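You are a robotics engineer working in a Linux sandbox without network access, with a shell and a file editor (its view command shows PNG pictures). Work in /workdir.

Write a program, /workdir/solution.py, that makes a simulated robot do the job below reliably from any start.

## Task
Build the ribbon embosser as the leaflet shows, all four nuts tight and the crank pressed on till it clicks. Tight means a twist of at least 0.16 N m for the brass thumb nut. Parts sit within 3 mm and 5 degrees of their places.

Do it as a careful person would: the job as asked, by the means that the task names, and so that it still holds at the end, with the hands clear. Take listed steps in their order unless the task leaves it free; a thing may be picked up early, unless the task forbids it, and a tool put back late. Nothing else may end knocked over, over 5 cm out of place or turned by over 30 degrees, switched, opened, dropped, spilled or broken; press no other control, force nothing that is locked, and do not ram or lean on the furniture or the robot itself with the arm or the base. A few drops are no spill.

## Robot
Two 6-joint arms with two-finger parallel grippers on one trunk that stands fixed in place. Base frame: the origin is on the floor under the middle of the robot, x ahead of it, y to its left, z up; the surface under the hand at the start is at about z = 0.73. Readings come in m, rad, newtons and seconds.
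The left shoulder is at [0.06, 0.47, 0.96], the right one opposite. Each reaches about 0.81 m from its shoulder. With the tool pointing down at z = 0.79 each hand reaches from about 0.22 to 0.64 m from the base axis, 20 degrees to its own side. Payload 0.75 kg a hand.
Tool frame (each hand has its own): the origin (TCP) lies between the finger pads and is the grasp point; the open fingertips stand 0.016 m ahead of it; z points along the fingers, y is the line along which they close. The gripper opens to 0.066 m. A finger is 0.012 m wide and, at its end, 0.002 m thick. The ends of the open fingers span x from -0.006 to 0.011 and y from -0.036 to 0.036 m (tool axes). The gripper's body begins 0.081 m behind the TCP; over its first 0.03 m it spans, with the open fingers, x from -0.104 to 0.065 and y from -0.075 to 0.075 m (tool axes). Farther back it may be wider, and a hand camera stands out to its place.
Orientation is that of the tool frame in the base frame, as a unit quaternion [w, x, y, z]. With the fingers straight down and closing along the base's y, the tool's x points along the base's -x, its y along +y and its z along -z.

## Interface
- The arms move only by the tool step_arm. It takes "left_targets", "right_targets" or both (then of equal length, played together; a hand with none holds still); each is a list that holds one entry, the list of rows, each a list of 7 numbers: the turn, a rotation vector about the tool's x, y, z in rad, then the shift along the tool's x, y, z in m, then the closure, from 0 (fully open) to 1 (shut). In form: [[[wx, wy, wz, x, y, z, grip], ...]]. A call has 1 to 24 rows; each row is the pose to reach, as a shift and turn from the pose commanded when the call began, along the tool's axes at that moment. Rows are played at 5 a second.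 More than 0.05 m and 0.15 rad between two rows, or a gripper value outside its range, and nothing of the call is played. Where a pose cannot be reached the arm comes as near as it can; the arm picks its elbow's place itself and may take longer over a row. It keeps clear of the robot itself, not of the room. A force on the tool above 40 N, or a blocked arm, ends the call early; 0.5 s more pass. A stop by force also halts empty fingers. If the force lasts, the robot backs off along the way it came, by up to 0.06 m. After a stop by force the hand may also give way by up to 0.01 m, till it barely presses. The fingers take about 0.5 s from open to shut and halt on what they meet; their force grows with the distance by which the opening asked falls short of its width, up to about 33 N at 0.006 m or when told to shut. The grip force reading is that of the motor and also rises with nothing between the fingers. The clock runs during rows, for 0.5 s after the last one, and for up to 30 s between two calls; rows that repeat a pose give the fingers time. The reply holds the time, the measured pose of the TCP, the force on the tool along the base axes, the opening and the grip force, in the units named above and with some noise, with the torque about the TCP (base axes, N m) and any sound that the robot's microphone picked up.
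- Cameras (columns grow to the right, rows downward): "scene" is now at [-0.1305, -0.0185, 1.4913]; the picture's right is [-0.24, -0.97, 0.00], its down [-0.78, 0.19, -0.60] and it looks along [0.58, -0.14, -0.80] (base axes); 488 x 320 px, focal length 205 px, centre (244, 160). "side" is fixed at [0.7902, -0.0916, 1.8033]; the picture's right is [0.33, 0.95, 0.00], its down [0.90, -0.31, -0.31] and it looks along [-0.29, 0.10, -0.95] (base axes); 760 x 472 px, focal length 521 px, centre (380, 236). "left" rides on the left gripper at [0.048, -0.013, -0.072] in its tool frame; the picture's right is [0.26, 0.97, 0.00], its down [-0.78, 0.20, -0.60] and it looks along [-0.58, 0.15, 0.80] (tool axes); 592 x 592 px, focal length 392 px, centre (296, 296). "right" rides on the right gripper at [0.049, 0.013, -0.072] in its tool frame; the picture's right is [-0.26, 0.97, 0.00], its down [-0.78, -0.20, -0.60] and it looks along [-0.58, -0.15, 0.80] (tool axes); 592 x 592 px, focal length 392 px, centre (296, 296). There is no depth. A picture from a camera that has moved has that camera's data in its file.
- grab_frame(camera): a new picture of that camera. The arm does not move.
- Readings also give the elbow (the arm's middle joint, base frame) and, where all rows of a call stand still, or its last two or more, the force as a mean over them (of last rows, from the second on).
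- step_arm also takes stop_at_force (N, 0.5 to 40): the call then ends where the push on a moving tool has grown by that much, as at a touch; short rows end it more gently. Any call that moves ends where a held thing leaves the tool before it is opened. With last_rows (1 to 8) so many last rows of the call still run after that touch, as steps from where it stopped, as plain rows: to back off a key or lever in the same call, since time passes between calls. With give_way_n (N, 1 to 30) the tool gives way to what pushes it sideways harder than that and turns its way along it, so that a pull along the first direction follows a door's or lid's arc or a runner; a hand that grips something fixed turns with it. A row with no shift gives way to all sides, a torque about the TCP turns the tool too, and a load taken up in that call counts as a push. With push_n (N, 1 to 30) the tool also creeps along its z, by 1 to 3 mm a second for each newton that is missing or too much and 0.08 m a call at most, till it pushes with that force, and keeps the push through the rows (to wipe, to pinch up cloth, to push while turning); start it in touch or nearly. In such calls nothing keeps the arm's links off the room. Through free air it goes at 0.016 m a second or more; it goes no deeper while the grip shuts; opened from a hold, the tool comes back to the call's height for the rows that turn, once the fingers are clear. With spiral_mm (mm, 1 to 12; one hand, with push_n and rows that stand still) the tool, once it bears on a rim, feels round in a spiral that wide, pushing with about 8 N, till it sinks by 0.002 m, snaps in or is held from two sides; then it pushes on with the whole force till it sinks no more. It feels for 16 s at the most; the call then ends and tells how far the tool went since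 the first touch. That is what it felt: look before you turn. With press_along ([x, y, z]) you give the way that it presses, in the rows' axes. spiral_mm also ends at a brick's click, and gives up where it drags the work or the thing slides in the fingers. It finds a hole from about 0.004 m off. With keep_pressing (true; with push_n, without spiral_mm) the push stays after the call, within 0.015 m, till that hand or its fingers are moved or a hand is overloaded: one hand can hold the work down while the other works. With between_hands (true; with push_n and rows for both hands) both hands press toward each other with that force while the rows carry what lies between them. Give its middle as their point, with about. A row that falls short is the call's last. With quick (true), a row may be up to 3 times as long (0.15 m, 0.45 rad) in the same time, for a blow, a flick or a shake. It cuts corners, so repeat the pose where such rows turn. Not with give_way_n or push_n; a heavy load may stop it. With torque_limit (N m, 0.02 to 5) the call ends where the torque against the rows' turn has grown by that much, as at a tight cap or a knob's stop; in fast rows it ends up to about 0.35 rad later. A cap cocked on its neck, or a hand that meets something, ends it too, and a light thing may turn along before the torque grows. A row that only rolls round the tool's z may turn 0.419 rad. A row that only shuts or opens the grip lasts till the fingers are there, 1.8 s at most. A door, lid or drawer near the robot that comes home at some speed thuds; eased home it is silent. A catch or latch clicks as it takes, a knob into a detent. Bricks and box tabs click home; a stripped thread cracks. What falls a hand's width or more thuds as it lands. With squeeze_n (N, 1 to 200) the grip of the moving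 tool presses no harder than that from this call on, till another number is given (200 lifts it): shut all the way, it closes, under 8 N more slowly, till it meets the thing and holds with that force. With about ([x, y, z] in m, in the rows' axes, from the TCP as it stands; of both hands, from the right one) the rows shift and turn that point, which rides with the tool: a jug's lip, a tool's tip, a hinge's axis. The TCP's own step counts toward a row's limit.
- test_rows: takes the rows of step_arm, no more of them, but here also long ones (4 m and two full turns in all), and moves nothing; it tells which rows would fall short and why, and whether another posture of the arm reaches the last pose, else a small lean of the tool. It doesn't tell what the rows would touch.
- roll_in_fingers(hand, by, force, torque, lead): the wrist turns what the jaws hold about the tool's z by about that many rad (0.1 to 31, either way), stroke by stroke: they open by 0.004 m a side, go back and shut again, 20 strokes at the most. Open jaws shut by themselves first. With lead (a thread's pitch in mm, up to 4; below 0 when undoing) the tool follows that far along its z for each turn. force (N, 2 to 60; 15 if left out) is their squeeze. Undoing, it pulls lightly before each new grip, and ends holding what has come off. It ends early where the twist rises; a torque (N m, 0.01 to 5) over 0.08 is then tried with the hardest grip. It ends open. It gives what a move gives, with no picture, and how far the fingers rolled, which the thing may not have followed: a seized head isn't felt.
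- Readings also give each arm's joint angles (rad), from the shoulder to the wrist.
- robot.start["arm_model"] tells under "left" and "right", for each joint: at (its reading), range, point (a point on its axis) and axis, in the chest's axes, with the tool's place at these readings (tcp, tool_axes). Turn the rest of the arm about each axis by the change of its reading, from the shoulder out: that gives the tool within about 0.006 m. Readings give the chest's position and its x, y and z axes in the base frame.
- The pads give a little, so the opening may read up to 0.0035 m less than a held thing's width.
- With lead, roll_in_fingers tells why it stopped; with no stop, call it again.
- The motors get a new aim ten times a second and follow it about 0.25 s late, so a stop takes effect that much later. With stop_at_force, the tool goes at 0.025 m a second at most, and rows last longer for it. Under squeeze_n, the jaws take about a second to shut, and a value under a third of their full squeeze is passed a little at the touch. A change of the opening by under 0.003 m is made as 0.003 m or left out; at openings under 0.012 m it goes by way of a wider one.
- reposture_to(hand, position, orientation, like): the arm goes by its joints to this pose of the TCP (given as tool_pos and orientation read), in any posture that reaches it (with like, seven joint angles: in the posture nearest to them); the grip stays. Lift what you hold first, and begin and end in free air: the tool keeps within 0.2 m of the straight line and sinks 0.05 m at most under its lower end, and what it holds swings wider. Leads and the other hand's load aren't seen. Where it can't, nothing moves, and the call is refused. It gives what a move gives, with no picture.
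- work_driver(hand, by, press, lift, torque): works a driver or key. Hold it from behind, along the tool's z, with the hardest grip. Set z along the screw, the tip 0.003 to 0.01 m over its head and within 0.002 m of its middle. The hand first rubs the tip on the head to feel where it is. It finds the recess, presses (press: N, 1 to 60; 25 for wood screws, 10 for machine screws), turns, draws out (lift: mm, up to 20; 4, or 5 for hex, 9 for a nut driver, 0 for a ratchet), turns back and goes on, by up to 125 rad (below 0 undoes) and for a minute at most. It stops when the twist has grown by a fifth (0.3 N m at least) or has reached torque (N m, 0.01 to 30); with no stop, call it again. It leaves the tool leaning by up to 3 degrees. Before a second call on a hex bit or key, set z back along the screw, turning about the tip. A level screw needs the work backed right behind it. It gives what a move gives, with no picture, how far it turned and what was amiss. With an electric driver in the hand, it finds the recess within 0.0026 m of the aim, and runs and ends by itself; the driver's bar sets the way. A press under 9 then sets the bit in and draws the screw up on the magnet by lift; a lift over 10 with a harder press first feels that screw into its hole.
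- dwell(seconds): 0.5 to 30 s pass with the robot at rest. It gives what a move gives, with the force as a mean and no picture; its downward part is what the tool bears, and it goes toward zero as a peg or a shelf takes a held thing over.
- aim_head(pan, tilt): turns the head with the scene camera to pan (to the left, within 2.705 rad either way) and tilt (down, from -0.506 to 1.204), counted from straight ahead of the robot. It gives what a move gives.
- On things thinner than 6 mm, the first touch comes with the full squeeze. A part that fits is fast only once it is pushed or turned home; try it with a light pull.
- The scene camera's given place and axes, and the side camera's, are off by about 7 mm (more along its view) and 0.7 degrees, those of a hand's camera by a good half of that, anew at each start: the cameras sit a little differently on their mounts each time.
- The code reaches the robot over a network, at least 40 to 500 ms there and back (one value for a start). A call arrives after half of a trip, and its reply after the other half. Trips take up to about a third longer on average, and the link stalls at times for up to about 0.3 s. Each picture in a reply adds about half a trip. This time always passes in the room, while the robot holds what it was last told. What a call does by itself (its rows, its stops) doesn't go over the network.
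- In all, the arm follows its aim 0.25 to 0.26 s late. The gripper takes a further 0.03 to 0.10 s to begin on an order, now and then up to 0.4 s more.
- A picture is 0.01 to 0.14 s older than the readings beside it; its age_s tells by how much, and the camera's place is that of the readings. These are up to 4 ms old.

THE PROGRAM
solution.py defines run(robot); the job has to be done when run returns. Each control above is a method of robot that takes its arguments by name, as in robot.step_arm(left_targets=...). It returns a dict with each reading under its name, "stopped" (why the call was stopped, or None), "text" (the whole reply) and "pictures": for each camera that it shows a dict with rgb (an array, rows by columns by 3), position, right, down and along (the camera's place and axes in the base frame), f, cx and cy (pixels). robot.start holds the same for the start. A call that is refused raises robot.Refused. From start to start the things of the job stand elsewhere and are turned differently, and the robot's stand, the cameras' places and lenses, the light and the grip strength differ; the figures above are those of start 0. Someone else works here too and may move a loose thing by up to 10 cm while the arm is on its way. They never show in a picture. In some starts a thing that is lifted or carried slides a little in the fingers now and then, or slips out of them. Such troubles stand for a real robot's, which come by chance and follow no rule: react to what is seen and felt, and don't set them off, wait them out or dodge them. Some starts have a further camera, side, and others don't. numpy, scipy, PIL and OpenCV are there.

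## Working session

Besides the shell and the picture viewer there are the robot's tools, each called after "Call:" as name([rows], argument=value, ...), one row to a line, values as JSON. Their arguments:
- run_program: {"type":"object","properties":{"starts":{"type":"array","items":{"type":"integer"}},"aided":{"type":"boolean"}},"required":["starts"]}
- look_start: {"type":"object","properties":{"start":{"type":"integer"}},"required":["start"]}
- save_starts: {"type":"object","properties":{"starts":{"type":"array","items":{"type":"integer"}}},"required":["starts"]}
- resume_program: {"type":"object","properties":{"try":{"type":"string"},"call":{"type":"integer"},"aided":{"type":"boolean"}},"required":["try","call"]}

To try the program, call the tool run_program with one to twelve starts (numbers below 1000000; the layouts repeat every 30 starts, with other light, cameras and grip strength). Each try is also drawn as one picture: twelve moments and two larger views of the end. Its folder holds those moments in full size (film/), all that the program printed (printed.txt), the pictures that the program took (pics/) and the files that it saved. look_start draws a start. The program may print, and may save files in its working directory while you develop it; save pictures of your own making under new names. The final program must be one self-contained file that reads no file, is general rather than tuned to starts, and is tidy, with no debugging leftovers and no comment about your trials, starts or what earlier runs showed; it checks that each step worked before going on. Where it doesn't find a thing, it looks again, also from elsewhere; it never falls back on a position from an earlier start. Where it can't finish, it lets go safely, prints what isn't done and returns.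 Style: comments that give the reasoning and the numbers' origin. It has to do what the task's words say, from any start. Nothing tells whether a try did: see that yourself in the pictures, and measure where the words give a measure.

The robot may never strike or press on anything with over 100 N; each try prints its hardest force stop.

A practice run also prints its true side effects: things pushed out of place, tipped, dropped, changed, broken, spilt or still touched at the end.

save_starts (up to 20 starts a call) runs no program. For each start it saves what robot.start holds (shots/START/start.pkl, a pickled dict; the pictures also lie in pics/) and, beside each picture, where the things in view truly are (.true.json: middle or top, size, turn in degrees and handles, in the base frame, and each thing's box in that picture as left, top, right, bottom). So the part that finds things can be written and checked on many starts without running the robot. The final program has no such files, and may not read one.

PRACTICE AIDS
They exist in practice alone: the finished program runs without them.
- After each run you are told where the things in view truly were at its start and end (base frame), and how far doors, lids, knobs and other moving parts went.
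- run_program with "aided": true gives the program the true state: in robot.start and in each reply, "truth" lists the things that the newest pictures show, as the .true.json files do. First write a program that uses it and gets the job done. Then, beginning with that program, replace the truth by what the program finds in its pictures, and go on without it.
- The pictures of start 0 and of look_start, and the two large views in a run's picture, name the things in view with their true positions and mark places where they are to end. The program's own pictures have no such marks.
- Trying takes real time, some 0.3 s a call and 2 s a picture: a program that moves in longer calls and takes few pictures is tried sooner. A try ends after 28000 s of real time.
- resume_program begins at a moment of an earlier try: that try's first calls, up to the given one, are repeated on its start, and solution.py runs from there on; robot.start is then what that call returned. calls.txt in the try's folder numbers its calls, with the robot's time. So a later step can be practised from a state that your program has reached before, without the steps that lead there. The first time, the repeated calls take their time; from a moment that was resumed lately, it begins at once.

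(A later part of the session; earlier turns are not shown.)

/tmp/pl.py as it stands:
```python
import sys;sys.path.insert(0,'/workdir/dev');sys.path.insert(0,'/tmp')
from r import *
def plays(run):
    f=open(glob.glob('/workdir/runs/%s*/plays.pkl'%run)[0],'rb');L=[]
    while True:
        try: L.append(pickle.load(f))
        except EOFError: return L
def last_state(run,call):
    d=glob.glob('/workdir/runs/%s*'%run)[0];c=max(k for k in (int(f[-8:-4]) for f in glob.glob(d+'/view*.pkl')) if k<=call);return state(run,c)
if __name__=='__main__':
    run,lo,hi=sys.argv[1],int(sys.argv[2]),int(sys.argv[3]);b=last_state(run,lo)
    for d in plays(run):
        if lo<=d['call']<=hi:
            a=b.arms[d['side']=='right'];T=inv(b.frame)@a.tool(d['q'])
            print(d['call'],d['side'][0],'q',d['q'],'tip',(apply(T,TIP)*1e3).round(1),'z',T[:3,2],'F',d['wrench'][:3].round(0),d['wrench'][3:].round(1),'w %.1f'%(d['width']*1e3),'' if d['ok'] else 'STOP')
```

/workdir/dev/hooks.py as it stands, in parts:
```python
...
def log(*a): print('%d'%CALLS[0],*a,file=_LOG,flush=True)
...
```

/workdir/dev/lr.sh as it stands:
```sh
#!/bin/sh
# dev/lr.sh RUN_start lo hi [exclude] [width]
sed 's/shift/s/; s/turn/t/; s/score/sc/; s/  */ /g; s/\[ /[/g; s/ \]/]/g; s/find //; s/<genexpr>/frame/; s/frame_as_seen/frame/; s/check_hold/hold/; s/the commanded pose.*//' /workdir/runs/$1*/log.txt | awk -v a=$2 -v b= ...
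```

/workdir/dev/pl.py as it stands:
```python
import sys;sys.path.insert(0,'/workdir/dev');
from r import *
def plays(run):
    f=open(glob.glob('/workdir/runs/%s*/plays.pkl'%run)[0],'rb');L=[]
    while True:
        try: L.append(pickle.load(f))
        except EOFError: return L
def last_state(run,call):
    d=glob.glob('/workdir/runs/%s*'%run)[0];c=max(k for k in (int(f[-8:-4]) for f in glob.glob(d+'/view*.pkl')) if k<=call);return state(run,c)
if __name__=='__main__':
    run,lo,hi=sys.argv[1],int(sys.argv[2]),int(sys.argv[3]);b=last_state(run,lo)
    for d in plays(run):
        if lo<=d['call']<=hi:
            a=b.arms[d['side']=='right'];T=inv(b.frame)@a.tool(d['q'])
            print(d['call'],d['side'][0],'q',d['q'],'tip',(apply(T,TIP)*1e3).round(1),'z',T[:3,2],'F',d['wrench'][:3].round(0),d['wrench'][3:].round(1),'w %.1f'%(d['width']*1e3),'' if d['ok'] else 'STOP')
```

```bash
cd /workdir && for s in 326 320 305; do echo == $s; grep -E "frame_as_seen" runs/031_start$s/log.txt | sed 's/\[/ /g; s/\]/ /g' | awk '{d=sqrt($9*$9+$10*$10); if (d>2.0 || $5<0.45) printf "%s:%.2f(%.1f,%.1f,%.1f) ", $1,$5,$9,$10,$11}' | cut -c1-1500; echo; done; dev/lr.sh 031_start320 834 900 "bring" 150 | head -70
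```

```text
== 326
235:0.43(-0.3,0.4,0.1) 260:0.38(-0.7,-0.5,0.2) 262:0.39(-0.6,-0.4,0.2) 407:0.44(-0.3,-0.7,-0.1) 421:0.41(-0.5,-1.0,0.1) 434:0.42(-0.2,-0.8,-0.1) 436:0.37(-0.2,-0.5,0.0) 445:0.36(-0.2,-0.7,-0.1) 466:0.38(-0.4,-0.1,0.1) 468:0.36(-0.4,-0.1,0.0) 477:0.40(-0.5,0.1,-0.0) 561:0.42(-0.2,0.2,-0.2) 633:0.38(3.6,-4.3,0.0) 642:0.42(4.0,-3.8,0.0) 651:0.43(3.4,-3.7,-0.1) 660:0.37(3.4,-4.1,0.1) 670:0.36(3.7,-3.8,-0.1) 682:0.00(0.0,0.0,0.0) 684:0.43(3.7,-4.1,0.3) 687:0.32(4.0,-4.2,-0.2) 696:0.33(4.1,-4.0,-0.2) 705:0.37(2.8,-4.0,0.0) 719:0.39(3.9,-4.7,-0.1) 721:0.40(3.9,-4.8,-0.1) 733:0.37(3.7,-3.8,0.0) 748:0.46(3.7,-4.9,-0.0) 762:0.46(3.5,-5.0,-0.1) 779:0.47(3.8,-5.0,-0.0) 792:0.37(2.7,-5.2,-0.3) 794:0.36(2.6,-5.1,-0.3) 806:0.41(2.7,-5.0,-0.3) 821:0.44(2.7,-5.4,-0.3) 838:0.44(2.5,-5.1,-0.2) 853:0.43(2.5,-5.3,-0.2) 898:0.37(3.5,-4.6,0.0) 900:0.38(3.4,-4.4,-0.0) 905:0.38(3.6,-4.5,0.0) 907:0.38(3.5,-4.6,-0.0) 909:0.37(3.5,-4.5,0.0) 914:0.39(3.3,-4.6,0.1) 917:0.30(3.2,-4.4,0.1) 921:0.43(3.6,-5.1,0.2) 923:0.48(3.9,-4.9,-0.1) 926:0.30(3.4,-5.1,0.2) 932:0.33(4.0,-4.5,0.7) 950:0.50(4.0,-5.7,0.3) 952:0.52(4.0,-5.8,0.3) 957:0.50(3.9,-5.5,0.3) 960:0.42(3.9,-5.5,0.2) 974:0.32(-1.6,-3.9,-0.0) 976:0.31(-1.3,-3.8,-0.1) 985:0.33(-0.9,-3.9,-0.1) 994:0.32(-1.1,-3.7,-0.1) 1003:0.32(-1.1,-3.7,-0.1) 1017:0.32(4.1,-3.2,-0.3) 1017:0.32(4.1,-3.2,-0.3) 1027:0.37(3.3,-5.7,0.1) 

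== 320
181:0.40(-0.1,0.2,-0.1) 208:0.41(1.5,-0.2,0.2) 210:0.38(1.5,-0.5,0.2) 219:0.40(1.6,-0.2,0.1) 228:0.43(0.8,-0.1,0.1) 265:0.43(0.6,-0.4,0.1) 274:0.43(-0.1,-0.2,-0.2) 289:0.43(-0.1,0.1,-0.1) 291:0.44(-0.1,0.2,-0.1) 312:0.44(0.0,-0.6,0.0) 314:0.44(-0.0,-0.8,0.1) 340:0.43(0.4,-0.2,0.1) 342:0.43(0.4,-0.5,0.0) 351:0.43(0.5,-0.2,-0.1) 366:0.42(0.0,-0.9,-0.1) 368:0.42(-0.0,-0.8,-0.1) 434:0.42(0.5,-0.2,0.1) 436:0.44(0.5,-0.4,0.1) 448:0.44(0.2,-0.2,-0.1) 461:0.39(-0.4,-0.5,0.0) 463:0.43(-0.3,-1.0,-0.1) 471:0.42(-0.4,-1.1,-0.1) 485:0.44(0.6,-0.5,0.1) 494:0.37(0.4,-0.3,0.0) 512:0.44(-0.5,-0.4,0.2) 594:0.42(1.0,0.2,-0.0) 596:0.43(0.9,0.4,-0.0) 707:0.40(0.4,-0.3,0.5) 723:0.42(0.4,0.1,0.3) 737:0.43(0.5,0.1,0.3) 750:0.41(-0.2,-0.9,0.1) 752:0.43(-0.2,-0.6,0.1) 762:0.41(0.1,0.2,0.0) 783:0.38(-0.2,0.3,0.2) 804:0.42(-0.2,-0.0,-0.1) 816:0.43(-2.0,-2.0,-0.1) 825:0.45(-2.7,-2.7,0.0) 833:0.41(-2.6,-2.7,-0.2) 851:0.41(-3.0,-3.5,0.1) 853:0.42(-3.1,-3.3,0.0) 858:0.43(-3.1,-3.3,0.0) 860:0.42(-3.1,-3.5,0.0) 862:0.41(-3.1,-3.5,0.1) 867:0.42(-3.0,-3.4,0.0) 869:0.41(-3.1,-3.3,0.0) 871:0.40(-3.1,-3.0,0.1) 876:0.43(-3.0,-3.3,-0.0) 878:0.41(-3.0,-3.3,0.0) 880:0.41(-3.3,-3.2,0.1) 885:0.42(-3.2,-3.2,-0.0) 887:0.39(-3.2,-3.0,0.1) 889:0.40(-3.2,-3.2,0.1) 894:0.44(-2.9,-3.0,0.0) 924:0.43(-2.9,-3.2,0.0) 926:0.42(-2.9,-3.1,0.0) 931:0.46(-2.8,-3.3,0.0) 933:0.41(-3.1,-3.1,0.1) 935:0.42(-3.1,-3.0,0.1) 940:0.42(-2.9,-3.0,0.0) 942:0.41(-3.0,-3.2,0.0) 944:0.41(-3.1,-2.9,0.1) 949:0.43(-2.6,-3.0,0.1) 951:0.41(-2.7,-3.1,0.0) 9

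== 305
116:0.42(0.0,-0.2,0.1) 118:0.43(-0.0,-0.0,0.0) 131:0.42(-0.3,-0.2,0.1) 146:0.44(-0.3,0.1,0.3) 148:0.44(0.1,0.1,0.3) 172:0.43(0.0,0.3,0.0) 174:0.41(-0.0,0.4,0.1) 185:0.42(0.2,0.4,0.0) 216:0.43(0.6,-0.0,0.1) 240:0.39(0.2,-0.0,0.3) 242:0.40(0.4,-0.0,0.3) 253:0.43(0.6,-0.2,0.1) 265:0.40(0.4,0.2,0.0) 267:0.38(0.5,0.3,0.0) 278:0.43(0.2,0.2,0.1) 291:0.34(0.6,0.3,0.2) 293:0.33(0.7,0.5,0.2) 301:0.40(1.1,0.2,0.1) 332:0.41(0.2,0.6,0.0) 334:0.44(0.2,0.3,0.1) 343:0.44(0.3,0.5,-0.1) 359:0.43(-0.0,-0.1,0.2) 385:0.44(0.4,0.4,0.1) 387:0.44(0.3,0.3,0.1) 395:0.38(0.1,0.3,-0.0) 409:0.43(0.2,0.6,0.1) 411:0.42(0.2,0.3,0.1) 420:0.39(0.3,0.6,0.1) 436:0.43(1.1,-0.4,0.2) 510:0.41(0.3,0.4,-0.0) 512:0.42(0.6,0.3,0.0) 632:0.00(0.0,0.0,0.0) 634:0.44(-0.0,-0.6,0.2) 721:0.00(0.0,0.0,0.0) 737:0.39(-2.2,1.3,0.2) 747:0.38(-1.2,1.1,0.0) 755:0.40(-2.3,1.0,0.0) 789:0.39(-1.3,1.6,-0.1) 791:0.37(-1.3,1.4,-0.1) 802:0.38(-0.0,1.3,0.4) 816:0.36(0.6,1.0,0.6) 830:0.36(0.7,1.1,0.6) 847:0.37(0.6,1.0,0.6) 876:0.38(-1.4,1.0,-0.0) 878:0.39(-1.3,0.8,-0.2) 890:0.39(-1.4,1.0,-0.0) 906:0.37(-1.5,0.9,-0.2) 922:0.37(-1.6,1.2,-0.2) 952:0.37(-1.4,1.1,-0.2) 971:0.32(-0.2,1.2,-0.2) 973:0.35(-0.1,1.2,-0.2) 978:0.36(0.1,1.2,-0.2) 981:0.30(0.1,1.1,-0.2) 985:0.38(-1.1,0.8,-0.2) 987:0.31(-1.2,0.9,0.1) 989:0.27(-1.1,-2.1,0.0) 995:0.30(-2.1,0.3,-0.0) 1011:0.41(-1.1,0.5,0.0) 1013:0.42(-1.2,0.5,0.1) 1018:0.43(-0.8,0.3,-0.0) 1023:0.39(-0.9,0.4,-0.1) 1027:0.33(-0.7,-0.2,-0.5) 1029:0.41(-1.0,0.6,-0.2) 1031:0.27(-1.5,-0.3,-0.1) 1037:0.33(-0.8,0.3,

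834 DONE near right nut t 2089
834 SAVED job 834
834 PLAN feed table [52.92 -382.01 19.5] right grip 384 goal 1
836 refit sc 0.80 n 377 s [-0.73 0.37 0.1] t [-0.05 -0.03 -0.33]
838 refit sc 0.68 n 478 s [0.1 -0.02 0.24] t [-0.05 0.03 -0.06]
841 grip width 11.2 force 29.6 miss [-1.06 -1.06 -0.21] lean 51
843 hold sc 0.62 n 421 s [0.1 0.4 -0.33] t [0.22 0.64 0.02]
843 hold sc 0.63 n 421 s [0.02 0.46 -0.11] t [0.13 0.98 0.02]
846 FETCHED goal 1 drop 4.500000000000001 q [0.39 1.16 0.82 1.05 1.17 -0.12]
847 hold sc 0.68 n 253 s [0.24 0.06 0.12] t [0.03 0.15 0.01]
847 hold sc 0.68 n 253 s [0.44 0.14 0.03] t [0.08 0.43 0.25]
851 frame sc 0.41 n 711 s [-3.05 -3.46 0.06] t [0.02 -0.02 -0.01]
851 hold sc 0.77 n 299 s [2.81 1.55 -0.19] t [-0.15 0.01 -0.32]
851 hold sc 0.82 n 296 s [3.23 1.42 -0.58] t [-0.21 -0.11 -0.13]
851 WATCH [5.11 2.81 29.25] lean [5.69 -6.34] yaw -0.2
853 frame sc 0.42 n 680 s [-3.11 -3.33 0.04] t [0.02 -0.02 -0.01]
853 hold sc 0.82 n 280 s [0.78 -0.21 0.54] t [0.02 -0. 0.38]
853 hold sc 0.82 n 281 s [0.86 -0.15 0.58] t [0.05 -0.05 0.52]
853 WATCH [-0.72 0.16 18.57] lean [6. -6.22] yaw 0.1
858 frame sc 0.43 n 679 s [-3.06 -3.34 0.01] t [0.02 -0.02 -0.]
858 hold sc 0.70 n 266 s [-0.11 -0.66 -0.36] t [3.07 0.29 -0.01]
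858 hold sc 0.81 n 264 s [-0.33 0.09 -0.14] t [4.14 0.7 0.46]
858 WATCH [-0.15 2.41 10.87] lean [6.56 -10.55] yaw 0.2
860 frame sc 0.42 n 684 s [-3.06 -3.53 0.04] t [0.01 -0.02 -0.01]
860 hold sc 0.82 n 279 s [0.28 0.12 0.28] t [0.29 -0.15 -0.1]
860 hold sc 0.82 n 278 s [0.25 0.26 0.39] t [0.45 -0.17 -0.01]
860 WATCH [-1.04 1.19 19.46] lean [6.1 -6.52] yaw 0.1
862 frame sc 0.41 n 694 s [-3.13 -3.48 0.05] t [0.02 -0.02 -0.01]
862 hold sc 0.83 n 281 s [-0.03 0.17 0.09] t [0.08 -0.04 0.03]
862 hold sc 0.83 n 281 s [-0.08 0.22 0.16] t [0.13 -0.05 0.04]
862 WATCH [-1.42 1.31 20.35] lean [5.89 -6.63] yaw 0.2
867 frame sc 0.42 n 682 s [-3.03 -3.36 0.] t [0.02 -0.02 -0.01]
867 hold sc 0.78 n 265 s [-0.21 -0.3 -0.25] t [1.77 0.44 0.19]
867 hold sc 0.81 n 264 s [-0.42 0.18 -0.07] t [2.41 0.85 0.47]
867 WATCH [-0.01 2.35 10.9] lean [6.54 -8.91] yaw 0.1
869 frame sc 0.41 n 702 s [-3.08 -3.3 0.02] t [0.02 -0.02 -0.01]
869 hold sc 0.82 n 283 s [0.18 0.26 0.11] t [0.48 -0.08 -0.06]
869 hold sc 0.83 n 285 s [0.15 0.44 0.21] t [0.71 -0.09 0.08]
869 WATCH [0.13 0.89 19.85] lean [6.11 -7.18] yaw -0.0
871 frame sc 0.40 n 710 s [-3.11 -3.04 0.1] t [0.02 -0.02 -0.]
871 hold sc 0.82 n 289 s [-0.28 -0.08 -0.04] t [0.14 0.01 0.13]
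871 hold sc 0.82 n 286 s [-0.28 -0.03 -0.04] t [0.21 0.03 0.16]
871 WATCH [-0.74 1.45 21.89] lean [6.02 -7.06] yaw 0.2
876 frame sc 0.43 n 688 s [-2.96 -3.27 -0.04] t [0.02 -0.02 -0.02]
876 hold sc 0.82 n 264 s [0.29 0.49 -0.2] t [0.24 0.12 0.08]
876 hold sc 0.82 n 265 s [0.36 0.59 -0.23] t [0.4 0.13 0.25]
876 WATCH [1.6 1.81 11.27] lean [5.99 -7.93] yaw -0.3
878 frame sc 0.41 n 700 s [-3.03 -3.28 0.03] t [0.02 -0.02 -0.01]
878 hold sc 0.83 n 287 s [-0.17 -0.2 0.37] t [0.25 -0.05 0.1]
878 hold sc 0.84 n 288 s [-0.28 -0.05 0.53] t [0.4 -0. 0.15]
878 WATCH [0.01 -0.86 22.14] lean [6.24 -7.28] yaw 0.0
880 frame sc 0.41 n 675 s [-3.3 -3.24 0.06] t [0.02 -0.02 -0.01]
880 hold sc 0.80 n 278 s [0.18 0.15 0.18] t [0.12 -0.05 -0.04]
880 hold sc 0.80 n 279 s [0.18 0.22 0.24] t [0.2 -0.06 0.02]
880 WATCH [-2.73 3.97 21.57] lean [6.14 -7.15] yaw 0.2
885 frame sc 0.42 n 711 s [-3.18 -3.21 -0.02] t [0.02 -0.02 -0.01]
885 hold sc 0.80 n 261 s [0.1 -0.11 -0.25] t [1.23 0.64 0.44]
885 hold sc 0.83 n 264 s [0.1 0.16 -0.27] t [1.64 0.89 0.71]
885 WATCH [1.7 2.61 11.03] lean [6.32 -8.71] yaw 0.5
887 frame sc 0.39 n 737 s [-3.22 -3.03 0.08] t [0.02 -0.02 -0.01]
887 hold sc 0.85 n 287 s [-0.3 -0.09 0.02] t [0.26 -0.14 0.35]
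887 hold sc 0.85 n 288 s [-0.33 0.05 0.12] t [0.43 -0.12 0.46]
887 WATCH [1.09 0.93 22.26] lean [5.71 -7.51] yaw 1.0
889 frame sc 0.40 n 707 s [-3.23 -3.19 0.08] t [0.02 -0.01 -0.01]
889 hold sc 0.83 n 283 s [0.09 0.49 -0.08] t [-0.06 0.08 -0.02]
889 hold sc 0.83 n 283 s [0.07 0.55 -0.03] t [0. 0.1 0.01]
889 WATCH [-0.96 0.77 20.5] lean [5.66 -6.75] yaw 0.4
894 frame sc 0.44 n 705 s [-2.92 -3.01 0.] t [0.02 -0.02 -0.01]
894 hold sc 0.79 n 264 s [0.11 -0.38 -0.49] t [1.91 0.15 0.18]
894 hold sc 0.81 n 266 s [0.05 -0.07 -0.57] t [2.45 0.45 0.4]
```

```bash
cd /workdir && ls runs/031_start326/film; python3 dev/pl.py 031_start326 600 632 | cut -c1-190
```

```text
00_0s.png
01_54s.png
02_127s.png
03_240s.png
04_386s.png
05_606s.png
06_929s.png
07_1145s.png
08_1409s.png
09_1739s.png
10_2142s.png
11_2582s.png
600 l q [-0.84  0.79  0.93  0.02  1.41  2.03] tip [-23.6  62.9 125.8] z [ 0.01 -0.   -1.  ] F [ 14. -16.  -0.] [0.3 0.3 0.1] w 22.2 
602 l q [-0.83  0.81  0.9   0.01  1.43 -0.84] tip [-23.8  62.4 126.6] z [ 0. -0. -1.] F [ 13. -16.  -2.] [ 0.2 -0.  -0. ] w 36.2 
604 l q [-0.85  0.8   0.92  0.03  1.43  2.02] tip [-24.3  62.8 126. ] z [ 0.  0. -1.] F [ 14. -16.  -0.] [0.2 0.3 0.1] w 23.6 
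606 l q [-0.83  0.81  0.9   0.02  1.43 -0.83] tip [-25.3  62.3 125.8] z [-0.  0. -1.] F [ 15. -17.  -1.] [ 0.2  0.1 -0. ] w 35.6 
608 l q [-0.83  0.81  0.9   0.02  1.42 -0.84] tip [-24.   61.1 126.1] z [ 0.01 -0.   -1.  ] F [ 11. -13.  -0.] [0.1 0.3 0. ] w 35.6 
610 l q [-0.85  0.8   0.93  0.02  1.42  2.02] tip [-24.8  62.4 125.7] z [ 0. -0. -1.] F [ 13. -14.  -1.] [0.1 0.3 0. ] w 23.6 
612 l q [-0.83  0.82  0.89  0.02  1.44 -0.84] tip [-23.4  61.9 125.8] z [ 0.  0. -1.] F [ 11. -12.  -1.] [ 0.1  0.  -0. ] w 35.6 
613 l q [-0.87  0.81  0.9   0.01  1.43  1.48] tip [-35.1  49.2 126. ] z [ 0.   -0.01 -1.  ] F [-2.  2.  0.] [-0.1  0.   0. ] w 0.0 STOP
614 l q [-0.87  0.81  0.89  0.01  1.43  1.47] tip [-34.3  48.2 130. ] z [ 0.01 -0.02 -1.  ] F [ 3. -4. -5.] [-0.2 -0.2 -0. ] w 36.0 
615 l q [-0.87  0.75  0.77  0.01  1.58  1.47] tip [-33.8  49.4 199.7] z [ 0.03 -0.04 -1.  ] F [-0.  1. -5.] [-0.2 -0.2 -0. ] w 36.0 
616 l q [-0.87  0.72  0.76  0.02  1.58  1.47] tip [-32.2  48.7 216.6] z [ 0.05 -0.06 -1.  ] F [ 12. -14.   2.] [-0.   0.1 -0. ] w 36.0 
618 l q [-0.83  0.8   0.74  0.02  1.61 -0.84] tip [-24.3  61.3 181.4] z [ 0.  0. -1.] F [ 1. -1.  1.] [ 0.2  0.2 -0. ] w 36.0 
619 l q [-0.83  0.8   0.88  0.01  1.47 -0.83] tip [-25.5  62.6 139.1] z [-0.  0. -1.] F [ 3. -3.  4.] [ 0.3  0.1 -0. ] w 36.0 
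621 l q [-0.83  0.81  0.9   0.01  1.44 -0.83] tip [-25.4  62.7 128.6] z [-0.  0. -1.] F [ 2. -3.  4.] [ 0.2  0.2 -0. ] w 36.0 
622 l q [-0.83  0.81  0.9   0.01  1.44 -0.83] tip [-25.4  62.8 128.3] z [-0.  0. -1.] F [ 1. -1.  4.] [ 0.2  0.2 -0. ] w 36.0 
623 l q [-0.83  0.79  0.93  0.03  1.41  1.99] tip [-18.6  65.9 125.5] z [ 0.01 -0.01 -1.  ] F [ 20. -21.  -4.] [0.2 0.2 0.4] w 23.2 
625 l q [-0.83  0.8   0.91  0.02  1.43 -0.83] tip [-24.5  63.5 128.2] z [ 0. -0. -1.] F [ 16. -16.  -2.] [0.2 0.1 0. ] w 36.2 
626 l q [-0.82  0.81  0.9   0.02  1.47  0.79] tip [-21.   76.9 126.3] z [-0.01  0.03 -1.  ] F [-4.  5. -2.] [-0.2 -0.1  0. ] w 0.0 STOP
627 l q [-0.82  0.81  0.89  0.02  1.47  0.78] tip [-20.7  76.8 128.9] z [-0.01  0.03 -1.  ] F [ 1. -1. -6.] [-0.3 -0.1  0. ] w 36.0 
628 l q [-0.82  0.78  0.72  0.03  1.65  0.78] tip [-18.   75.3 196.9] z [ 0.01  0.01 -1.  ] F [-8.  8. -4.] [-0.2 -0.2 -0. ] w 36.0 
629 l q [-0.82  0.77  0.71  0.03  1.65  0.78] tip [-17.5  74.7 201.9] z [ 0.01  0.   -1.  ] F [ 5. -6. -3.] [-0.   0.1  0. ] w 36.0 
631 l q [-0.83  0.8   0.74  0.02  1.6  -0.84] tip [-24.3  62.6 179.9] z [-0.  0. -1.] F [-6.  7. -0.] [-0.  -0.2 -0. ] w 36.0 
632 l q [-0.83  0.81  0.85  0.02  1.49 -0.84] tip [-23.6  61.9 142.9] z [ 0.  0. -1.] F [ 2. -2.  4.] [ 0.2  0.1 -0. ] w 36.0 
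```

View /workdir/runs/031_start326/film.png

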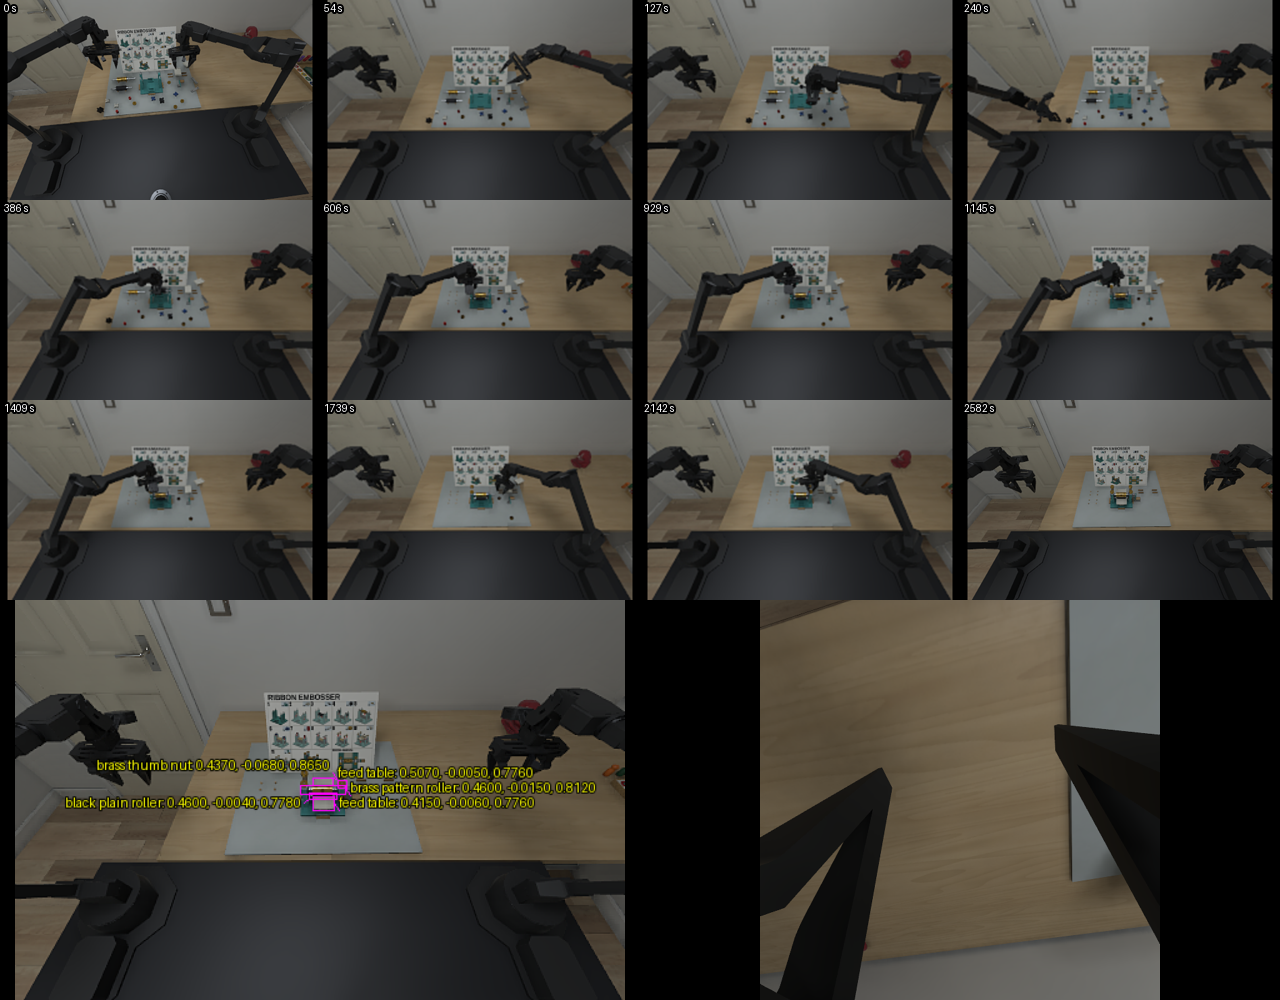

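```bash
cd /workdir && cat > dev/sprstat.py <<'EOF'
import re,sys,glob
for d in sorted(glob.glob('/workdir/runs/%s_*'%sys.argv[1])):
    line=''
    for l in open(d+'/log.txt'):
        w=l.replace('[',' ').replace(']',' ').split()
        if len(w)<2: continue
        if w[1]=='PLAN':
            if 'press' in line or ' P' in line: print(line[:300])
            line='%s %s %s g%s'%(d[-3:],w[0],w[7][0],w[9]) if w[3]=='spring' else ''
        elif not line: continue
        elif w[1]=='grip': line+=' w%s l%s'%(w[3],w[-1])
        elif w[1]=='bring': line+=' B(%.1f %.1f %.1f) P'%(float(w[2]),abs(float(w[3]))-62,float(w[4]))
        elif w[1]=='press': line+=' %d:%.1f'%(-float(w[4]),float(w[8])); last=w
        elif w[1]=='HOME?': line+=' | H %s (%.1f %.1f %.1f) %.0f°'%(w[2],*map(float,w[5:8]),(float(w[8])**2+float(w[9])**2)**.5)
        elif w[1]=='TROUBLE': line+=' X'
    if ' P' in line: print(line[:300])
EOF
python3 dev/sprstat.py 031
```

```text
300 344 l g5 w15.6 l30 B(0.7 1.0 94.5) P 4:105.3 8:103.3 11:103.0 14:100.3 17:99.9 20:99.8 23:99.8 26:99.8 0:100.0 | H 0.81 (0.2 -0.1 0.1) 0°
300 374 r g5 w15.6 l30 B(0.3 -0.1 97.8) P 4:107.0 8:105.5 11:104.5 14:104.2 17:103.9 20:103.8 23:103.6 X B(3.1 -2.9 135.5) P w15.6 l31
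300 416 r g5 w15.6 l29 B(6.2 -4.4 121.2) P 4:127.7 8:127.4 11:127.1 14:113.5 17:112.1 20:112.1 X B(-6.9 0.3 127.2) P w14.8 l31 X X X
302 384 l g0 w15.5 l1 B(-153.6 -49.1 -1.9) P
302 444 r g38 w15.1 l10 B(1.6 0.3 100.6) P 4:110.9 8:106.5 11:102.6 14:100.2 17:100.0 0:102.7 | H 0.68 (-2.5 -0.4 2.8) 2° | H 0.77 (-0.9 -0.5 0.3) 3°
305 320 l g36 w15.5 l0 B(-0.8 0.8 93.6) P 4:104.8 8:101.9 11:99.9 0:100.0 | H 0.72 (0.9 -0.2 -0.2) 1°
305 343 r g36 w15.1 l0 B(0.5 -0.5 98.3) P 4:109.8 8:107.9 11:105.0 14:104.2 17:101.8 20:98.6 0:99.0 | H 0.80 (-0.9 -0.1 0.3) 2°
306 326 l g38 w15.6 l10 B(0.8 0.0 97.3) P 4:108.9 8:107.2 11:105.3 14:103.0 17:100.2 0:100.0 | H 0.60 (-2.9 0.8 2.7) 2° | H 0.64 (-1.8 1.7 1.5) 3°
313 336 l g7 w15.5 l40 B(0.5 -1.6 98.9) P 4:104.9 8:104.6 11:101.2 14:100.7 17:100.3 20:98.6 23:97.6 26:95.9 0:96.3 | H 0.81 (-0.5 0.7 0.0) 0°
313 365 l g12 w15.0 l30 B(-123.9 -17.2 19.0) P
313 382 r g3 w15.5 l20 B(0.0 0.7 115.8) P 4:106.7 8:103.7 11:102.9 14:102.4 17:102.2 20:102.1 23:101.8 26:101.8 0:101.6 | H 0.82 (-0.3 -1.2 3.6) 1° | H 0.68 (-0.4 -1.5 2.9) 2° | H 0.76 (0.1 -1.2 2.6) 2° | H 0.57 (-2.9 -1.0 5.0) 1° X | H 0.00 (-0.0 0.0 -0.0) 0° | H 0.68 (0.7 -0.9 1.6) 2° | H 0.68 (0.
317 402 l g6 w16.0 l30 B(0.3 -0.9 99.6) P 4:106.4 8:104.0 11:102.2 14:101.7 17:100.8 20:98.7 23:97.7 26:97.5 0:97.9 | H 0.70 (-0.3 0.7 0.3) 1° | H 0.73 (0.1 0.7 -0.1) 1°
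317 433 r g5 w16.0 l29 B(0.4 -3.4 100.0) P 4:111.1 8:103.8 11:102.0 14:100.0 17:98.5 20:98.2 0:99.2 | H 0.79 (0.7 0.1 0.3) 1°
320 351 l g5 w16.0 l30 B(1.3 -1.1 98.7) P 4:105.2 8:100.9 11:99.4 14:99.2 17:98.3 20:97.4 0:97.5 | H 0.84 (-0.6 0.1 -0.2) 0°
320 380 l g10 w15.0 l41 B(-183.6 42.9 19.3) P
320 420 r g1 w15.8 l10 B(-0.7 0.8 115.5) P 4:107.2 8:104.7 11:102.6 14:100.7 17:100.3 20:98.8 0:98.5 | H 0.79 (-0.9 -1.2 0.0) 1°
322 373 l g32 w15.6 l20 B(-0.1 0.8 95.7) P 4:101.2 8:100.4 11:100.3 14:100.1 17:100.0 20:100.0 23:100.0 26:100.0 0:100.4 | H 0.82 (0.5 1.3 4.5) 0° | H 0.72 (0.7 1.2 4.5) 0° | H 0.73 (-0.8 1.1 5.9) 0° | H 0.78 (0.2 1.6 5.6) 1° X | H 0.00 (0.0 0.0 -0.0) 0° | H 0.75 (-0.2 1.7 5.7) 0° | H 0.71 (0.5 1.1 
322 450 r g28 w16.0 l40 B(5.8 -4.1 120.1) P 4:115.6 8:113.2 11:111.8 14:110.2 17:109.9 X B(-4.6 -4.2 130.1) P w14.8 l40
322 499 r g9 w16.0 l41 B(8.8 -2.2 114.9) P 4:125.6 8:123.9 11:122.7 14:122.1 17:121.9 20:121.8 23:121.7 26:121.7 0:122.3 | H 0.16 (-0.7 -0.7 -0.4) 0° | H 0.13 (-4.6 4.0 0.3) 4° | H 0.20 (2.3 0.8 8.8) 3° | H 0.22 (-0.8 0.4 -1.3) 0° X | H 0.00 (0.0 0.0 -0.0) 0° | H 0.15 (-0.3 2.3 1.5) 1° | H 0.25 (3.9
322 574 l g10 w14.8 l50 B(-5.7 14.0 116.1) P 4:128.9 8:128.9 11:128.8 14:128.8 17:128.6 20:128.8 23:128.8 26:128.8 0:177.4 | H 0.00 (0.0 0.0 -0.0) 0° | H 0.18 (1.3 2.5 -0.0) 1° | H 0.21 (0.1 -1.2 8.3) 0° | H 0.18 (-0.4 -3.0 5.7) 3° X X
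326 293 l g38 w15.6 l9 B(-0.6 0.2 97.1) P 4:109.9 8:105.8 11:103.1 14:101.4 17:100.5 0:100.9 | H 0.71 (-2.2 0.7 2.6) 1° | H 0.75 (-0.5 0.7 -0.0) 2°
326 322 l g10 w15.4 l50 B(0.7 -0.9 97.1) P 4:106.2 8:105.4 11:104.3 14:99.0 0:99.1 | H 0.56 (0.5 -1.5 8.2) 1° | H 0.76 (-0.4 0.2 -0.0) 1°
327 410 r g32 w15.9 l20 B(0.4 -0.3 96.0) P 4:98.9 8:97.1 11:95.9 14:94.3 17:90.0 0:89.8 | H 0.77 (-0.7 0.1 0.0) 1°
```

```bash
cd /workdir && dev/lr.sh 031_start320 84 106 "frame sc" 150; python3 dev/pl.py 031_start320 92 102 | cut -c1-170; cat > dev/insstat.py <<'EOF'
import re,sys,glob
for d in sorted(glob.glob('/workdir/runs/%s_*'%sys.argv[1])):
    line=''
    for l in open(d+'/log.txt'):
        w=l.replace('[',' ').replace(']',' ').split()
        if len(w)<2: continue
        if w[1]=='PLAN': line='%s %s %s'%(d[-3:],w[0],' '.join(w[2:4])[:12]) if w[2] not in('red','feed') else ''
        elif not line: continue
        elif w[1]=='grip' and ' F' not in line: line+=' l%s'%(w[-1])
        elif w[1]=='FETCHED': line+=' F%.0f'%float(w[5])
        elif w[1]=='bring' and ' F' in line: line+=' %.0f'%(-float(w[8]) if 'crank' not in line else float(w[7]))
        elif w[1]=='press': line+='p'
        elif w[1]=='HOME?': line+=' H%s(%.1f %.1f %.1f)%.0f°'%(w[2][1:],*map(float,w[5:8]),(float(w[8])**2+float(w[9])**2)**.5)
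        elif w[1]=='TROUBLE': line+=' X'
        elif w[1] in('DONE','FAILED','STROKE'):
            if any(k in line for k in sys.argv[2].split(',')): print(line[:170])
            line=''
EOF
python3 dev/insstat.py 031 white,black,blue,brass
```

```text
84 FETCHED goal 0 drop 0.0 q [-1. 1. 1.12 1.07 0.82 -1.72]
85 hold sc 0.81 n 153 s [-0.03 0.02 -0.04] t [-0.04 0.01 0.03]
85 hold sc 0.81 n 153 s [-0.02 0.07 -0.05] t [-0.13 0.07 0.23]
87 hold sc 0.83 n 153 s [-0. 0.01 0.01] t [-0.03 -0.01 0.04]
87 hold sc 0.84 n 153 s [0.05 0.11 -0.] t [-0.04 -0.02 0.4]
90 bring [0.99 61.9 106.86] miss [-0.83 1.26 -3.05] [0.8 -0.7 3.6]
91 press [0. -0. -2.5] tip [3.22 62.03 114.13] w 22.7 [0.9 -1.3 4.4] [0.09 0.07 0.16]
92 press [0. -0. -5.] tip [3.03 62.23 113.64] w 22.7 [-0.7 1.8 9.2] [-0.03 -0.06 -0.08]
93 bring [-0.35 61.91 119.48] miss [0.5 1.25 -0.16] [2. -3.3 -6.6]
94 hold sc 0.82 n 153 s [0.03 0.02 -0.01] t [0. -0.01 0.06]
94 hold sc 0.83 n 153 s [0.08 0.08 -0.01] t [0.03 -0.03 0.32]
98 bring [0.55 62.51 104.41] miss [-0.41 0.46 -0.51] [-0.3 -2.4 5.1]
99 bring [1.69 61.67 103.53] miss [-1.52 1.27 -23.13] [-15.9 13. 23.]
100 TROUBLE the left arm: stopped in row 14 (left hand): the force on the tool passed its limit at 44 N (the readings are from after the stop); 
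101 bring [4.45 58.88 133.5] miss [-3.4 2.8 -11.61] [0.3 -1.2 -7.3]
102 grip width 22.7 force 29.8 miss [11.74 2.92 4.54] lean 53
92 l q [-1.    0.85  1.13  0.97  0.89 -1.57] tip [  3.   62.2 113.6] z [ 0.77 -0.   -0.64] F [-1.  2.  9.] [-0.  -0.1 -0.1] w 22.7 
93 l q [-1.    0.83  1.12  0.94  0.9  -1.52] tip [  1.4  61.6 127.3] z [ 0.76 -0.01 -0.65] F [ 2. -3. -7.] [-0.2 -0.1 -0.2] w 22.7 
95 l q [-1.    0.83  1.13  0.96  0.89 -1.55] tip [  2.   60.4 123.4] z [ 0.77 -0.01 -0.64] F [ 1. -2.  3.] [0.2 0.  0.2] w 22.7 
96 l q [-1.    0.84  1.13  0.96  0.9  -1.54] tip [  1.5  62.  119.4] z [ 0.76 -0.   -0.64] F [ 0. -2.  2.] [-0.2  0.1 -0.1] w 22.7 
97 l q [-1.    0.84  1.13  0.96  0.9  -1.53] tip [  1.6  62.9 119.1] z [ 0.76  0.   -0.64] F [-2.  3.  1.] [-0.1 -0.1 -0.3] w 22.7 
98 l q [-1.    0.85  1.13  0.97  0.88 -1.56] tip [  2.3  62.2 112.3] z [ 0.76 -0.01 -0.64] F [-0. -2.  5.] [0.1 0.1 0.3] w 22.7 
99 l q [-1.01  0.86  1.14  1.01  0.88 -1.6 ] tip [  3.2  61.4 111.5] z [ 0.78 -0.   -0.62] F [-16.  13.  23.] [0.3 0.  0.2] w 22.7 
100 l q [-1.01  0.86  1.15  1.05  0.89 -1.63] tip [  2.4  61.4 111.6] z [ 0.79  0.   -0.61] F [-3.  2.  0.] [-0.1 -0.  -0.2] w 22.7 STOP
101 l q [-1.01  0.81  1.13  1.02  0.9  -1.59] tip [  5.7  58.7 141.5] z [ 0.8  -0.02 -0.6 ] F [ 0. -1. -7.] [-0.1 -0.1 -0.2] w 22.7 
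102 l q [-1.01  0.81  1.13  1.02  0.9  -1.59] tip [  5.9  58.4 142.2] z [ 0.8  -0.02 -0.6 ] F [ 2. -2. -6.] [-0.1 -0.1 -0.3] w 22.7 
300 79 white lower l50 F0 2p -1 -1 -2 2 H.79(-0.0 -0.6 0.1)0°
300 121 white lower l50 F0 1 -0 2 2 8 H.74(0.0 0.4 0.1)0°
300 149 black plain l12 F3 -1 3 3 2 H.70(0.3 -0.3 -0.4)0°
300 177 black middle l30 F0 2p 3 4 6 H.80(-0.2 -0.3 -0.1)0°
300 221 black middle l30 F8 1p 1 1 2 H.72(0.7 0.3 0.1)1°
300 251 brass patter l25 F0 -2 -2 2 H.63(0.3 -0.0 0.1)1°
300 276 blue upper l30 F10 2p 0 H.62(0.1 -0.4 2.7)0° H.59(0.4 -0.4 0.6)0°
300 318 blue upper l30 F10 4pp 2 H.67(0.6 0.1 0.6)1°
302 74 white lower l20 F20 2p 1 1 2 H.74(0.3 0.6 0.5)1°
302 115 white lower l50 F0 1 1 0 -1 2 H.70(-0.3 -0.6 0.1)1°
302 141 black plain l12 F3 -3 1 1 1 H.77(-0.2 -0.8 -0.6)0°
302 167 black middle l20 F8 -2 -5 -1 -2 H.86(-0.2 0.9 -0.0)0°
302 206 black middle l10 F0 1 5 -0 6 H.75(-0.4 -0.7 0.0)1°
302 230 brass patter l12 F3 -0 0 1 H.68(-1.5 -1.0 0.9)2°
302 253 blue upper l20 F5 1 1 H.61(-0.3 -0.2 0.1)0°
302 290 blue upper l10 F5 -4 2 H.70(-0.6 -0.3 0.1)1°
305 73 white lower l50 F0 2pp 2 2 -1 2 H.57(0.4 -0.6 0.3)0°
305 100 white lower l10 F20 3pp 3 2 -1 H.71(-0.4 0.2 0.5)0°
305 131 black plain l12 F0 3p 3 1 2 5 H.66(-0.7 -0.4 0.1)0°
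305 160 black middle l0 F0 2pp -1 0 4 H.57(0.1 -0.9 -0.6)2°
305 201 black middle l0 F0 -2 4 4 4 H.69(0.5 0.2 0.2)0°
305 226 brass patter l7 F0 2p 2 5 H.63(-0.7 -1.3 1.9)1°
305 253 blue upper l10 F5 2pp 3 H.61(0.5 -0.8 -0.5)1°
305 278 blue upper l41 F10 1p 2 H.61(-0.2 -0.6 0.7)0°
306 74 white lower l50 F0 1p 1 -2 -0 1 H.74(0.2 -0.5 0.5)1°
306 116 white lower l50 F0 -0 0 1 0 2 H.64(-1.1 0.7 0.7)1°
306 145 black plain l13 F0 3p 3 3 1 9 H.67(-0.7 1.7 -0.6)1°
306 174 black middle l0 F8 2p 1 2 1 H.63(-0.4 0.5 -0.1)1°
306 214 black middle l0 F0 2pp 3 4 4 H.67(-0.1 0.7 0.0)1°
306 241 brass patter l13 F0 -1 -0 1 H.70(0.1 -0.5 0.1)1°
306 266 blue upper l0 F5 2pp 3 H.65(-0.5 -0.1 -0.1)1°
306 292 blue upper l10 F5 5pp -0 2pp 1 H.53(0.2 0.0 0.4)1°
313 77 white lower l40 F10 4p 4 9 6 3 H.71(-3.7 -0.1 3.7)2° H.90(-0.2 0.1 0.2)0°
313 107 white lower l20 F20 3p 4 5 5 H.72(-1.2 -0.2 3.0)1° H.73(0.1 -0.3 0.3)0°
313 135 black plain l12 F3 -0 0 -1 2 H.80(0.3 -0.6 -0.0)0°
313 177 black middle l40 F0 2p 2 5 8 H.82(0.8 -0.2 0.4)1°
313 220 black middle l20 F0 1 1 1 2 H.69(-2.4 -0.6 7.8)1° H.83(0.3 0.1 0.4)0°
313 246 brass patter l24 F3 4p 4 5 H.76(0.2 -0.7 -0.3)0°
313 271 blue upper l40 F10 -4 -4 H.78(-0.0 -0.5 0.2)0°
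313 312 blue upper l20 F5 2p 2 H.67(-0.1 -0.0 0.3)0°
317 73 white lower l40 F0 5pp -4 2p 2 2 0 2 H.60(1.2 0.1 -0.2)0°
317 108 white lower l50 F0 3pp 2 1 7 3 H.77(-0.4 0.3 0.6)0°
317 139 black plain l13 F3 -3 -3 -4 4 H.83(-0.3 -0.5 -0.2)0°
317 165 black middle l30 F8 4pp -2 4pp -2 5pp -5 4pp -2 3p 3 1 0 H.77(-0.3 -0.0 2.3)0° H.76(-1.6 0.9 2.4)0° H.79(-0.3 0.3 0.4)1°
317 249 black middle l30 F0 3pp -1 -1 4 H.69(0.1 0.5 2.2)1° H.70(0.4 0.2 0.8)0°
317 280 brass patter l25 F0 1p 1 6 H.71(-0.3 -0.9 0.0)1°
317 305 blue upper l31 F10 4pp 3 3pp 4 H.69(-1.1 -0.4 3.1)0° H.79(-0.5 -0.8 0.4)1°
317 342 blue upper l20 F5 1p 2 H.63(0.2 -0.5 0.2)1°
320 113 white lower l40 F0 -0 -2 -1 2 2 H.79(0.3 -0.6 0.4)1°
320 139 white lower l40 F0 1p 1 1 1 2 H.76(-1.2 0.5 1.3)1°
320 166 black plain l12 F3 -1 -0 -4 0 H.83(-0.6 0.6 -0.2)0°
320 194 black middle l40 F0 5pp -4 -1 -0 -0 2 H.75(0.8 -0.1 0.6)1°
320 247 black middle l10 F0 0 0 0 2 H.72(0.7 -0.3 -0.4)1°
320 274 brass patter l13 F0 -4 -4 2 H.69(-0.8 0.7 0.4)2°
320 299 blue upper l30 F10 4pp 2 H.79(-0.1 -0.5 0.1)0°
320 325 blue upper l10 F5 1 1 H.64(-0.1 -0.2 0.5)1°
322 70 white lower l20 F20 3pp 2 2 2 H.75(-0.1 0.2 0.2)0°
322 114 white lower l50 F0 2p 1 0 2 3 H.77(-0.2 0.4 0.1)0°
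322 143 black plain l12 F3 3p 0 2 -1 H.83(0.1 1.5 0.1)0°
322 171 black middle l20 F8 2p 2 2 2 H.65(-0.1 0.8 0.2)1°
322 198 black middle l40 F0 -1 -1 -1 2 H.88(0.8 -0.3 0.1)0°
322 270 brass patter l8 F0 -0 -1 2 H.64(0.6 1.2 1.3)2°
322 291 blue upper l20 F5 1 2 H.67(0.5 0.6 0.5)1°
322 327 blue upper l40 F5 -1 1 H.61(-1.0 0.3 2.9)0° H.75(0.4 0.4 0.6)0°
326 74 white lower l40 F0 0 1 1 -0 1 H.66(0.3 -0.5 0.4)1°
326 101 white lower l40 F0 4p 6 11 8 15 H.68(0.2 -0.7 0.3)0°
326 130 black plain l12 F0 4p 4 3 3 4 H.82(-0.4 0.8 0.0)0°
326 157 black middle l11 F0 1 0 2 2 H.71(0.3 -0.3 -0.1)0°
326 195 black middle l0 F0 -4 1 1 2 H.55(-0.3 -0.2 0.1)2°
326 221 brass patter l8 F0 2p -1 2 H.76(-1.0 0.5 1.3)2°
326 248 blue upper l10 F5 1 1 H.72(-0.3 -0.3 0.4)1°
326 271 blue upper l10 F5 1 1 H.53(-0.2 0.1 -0.2)1°
327 91 white lower l50 F0 -1 -0 0 -0 2 H.71(0.2 -0.1 0.0)1°
327 136 white lower l50 F0 -0 1 0 1 2 H.61(0.2 0.5 0.4)1°
327 180 black plain l13 F0 2p 2 1 2 2 H.78(1.2 0.4 0.1)0°
327 211 black middle l20 F8 1 0 0 0 H.62(0.6 -0.5 0.3)0°
327 235 black middle l20 F0 2p -0 0 2 H.74(-1.4 0.2 2.7)1° H.77(0.2 0.4 0.4)0°
327 329 brass patter l37 X X
327 345 blue upper l20 F0 2p 4 3 H.79(0.5 0.6 0.8)0°
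327 385 blue upper l10 F0 -0 2 3 H.71(-0.1 0.1 -0.2)1°
```

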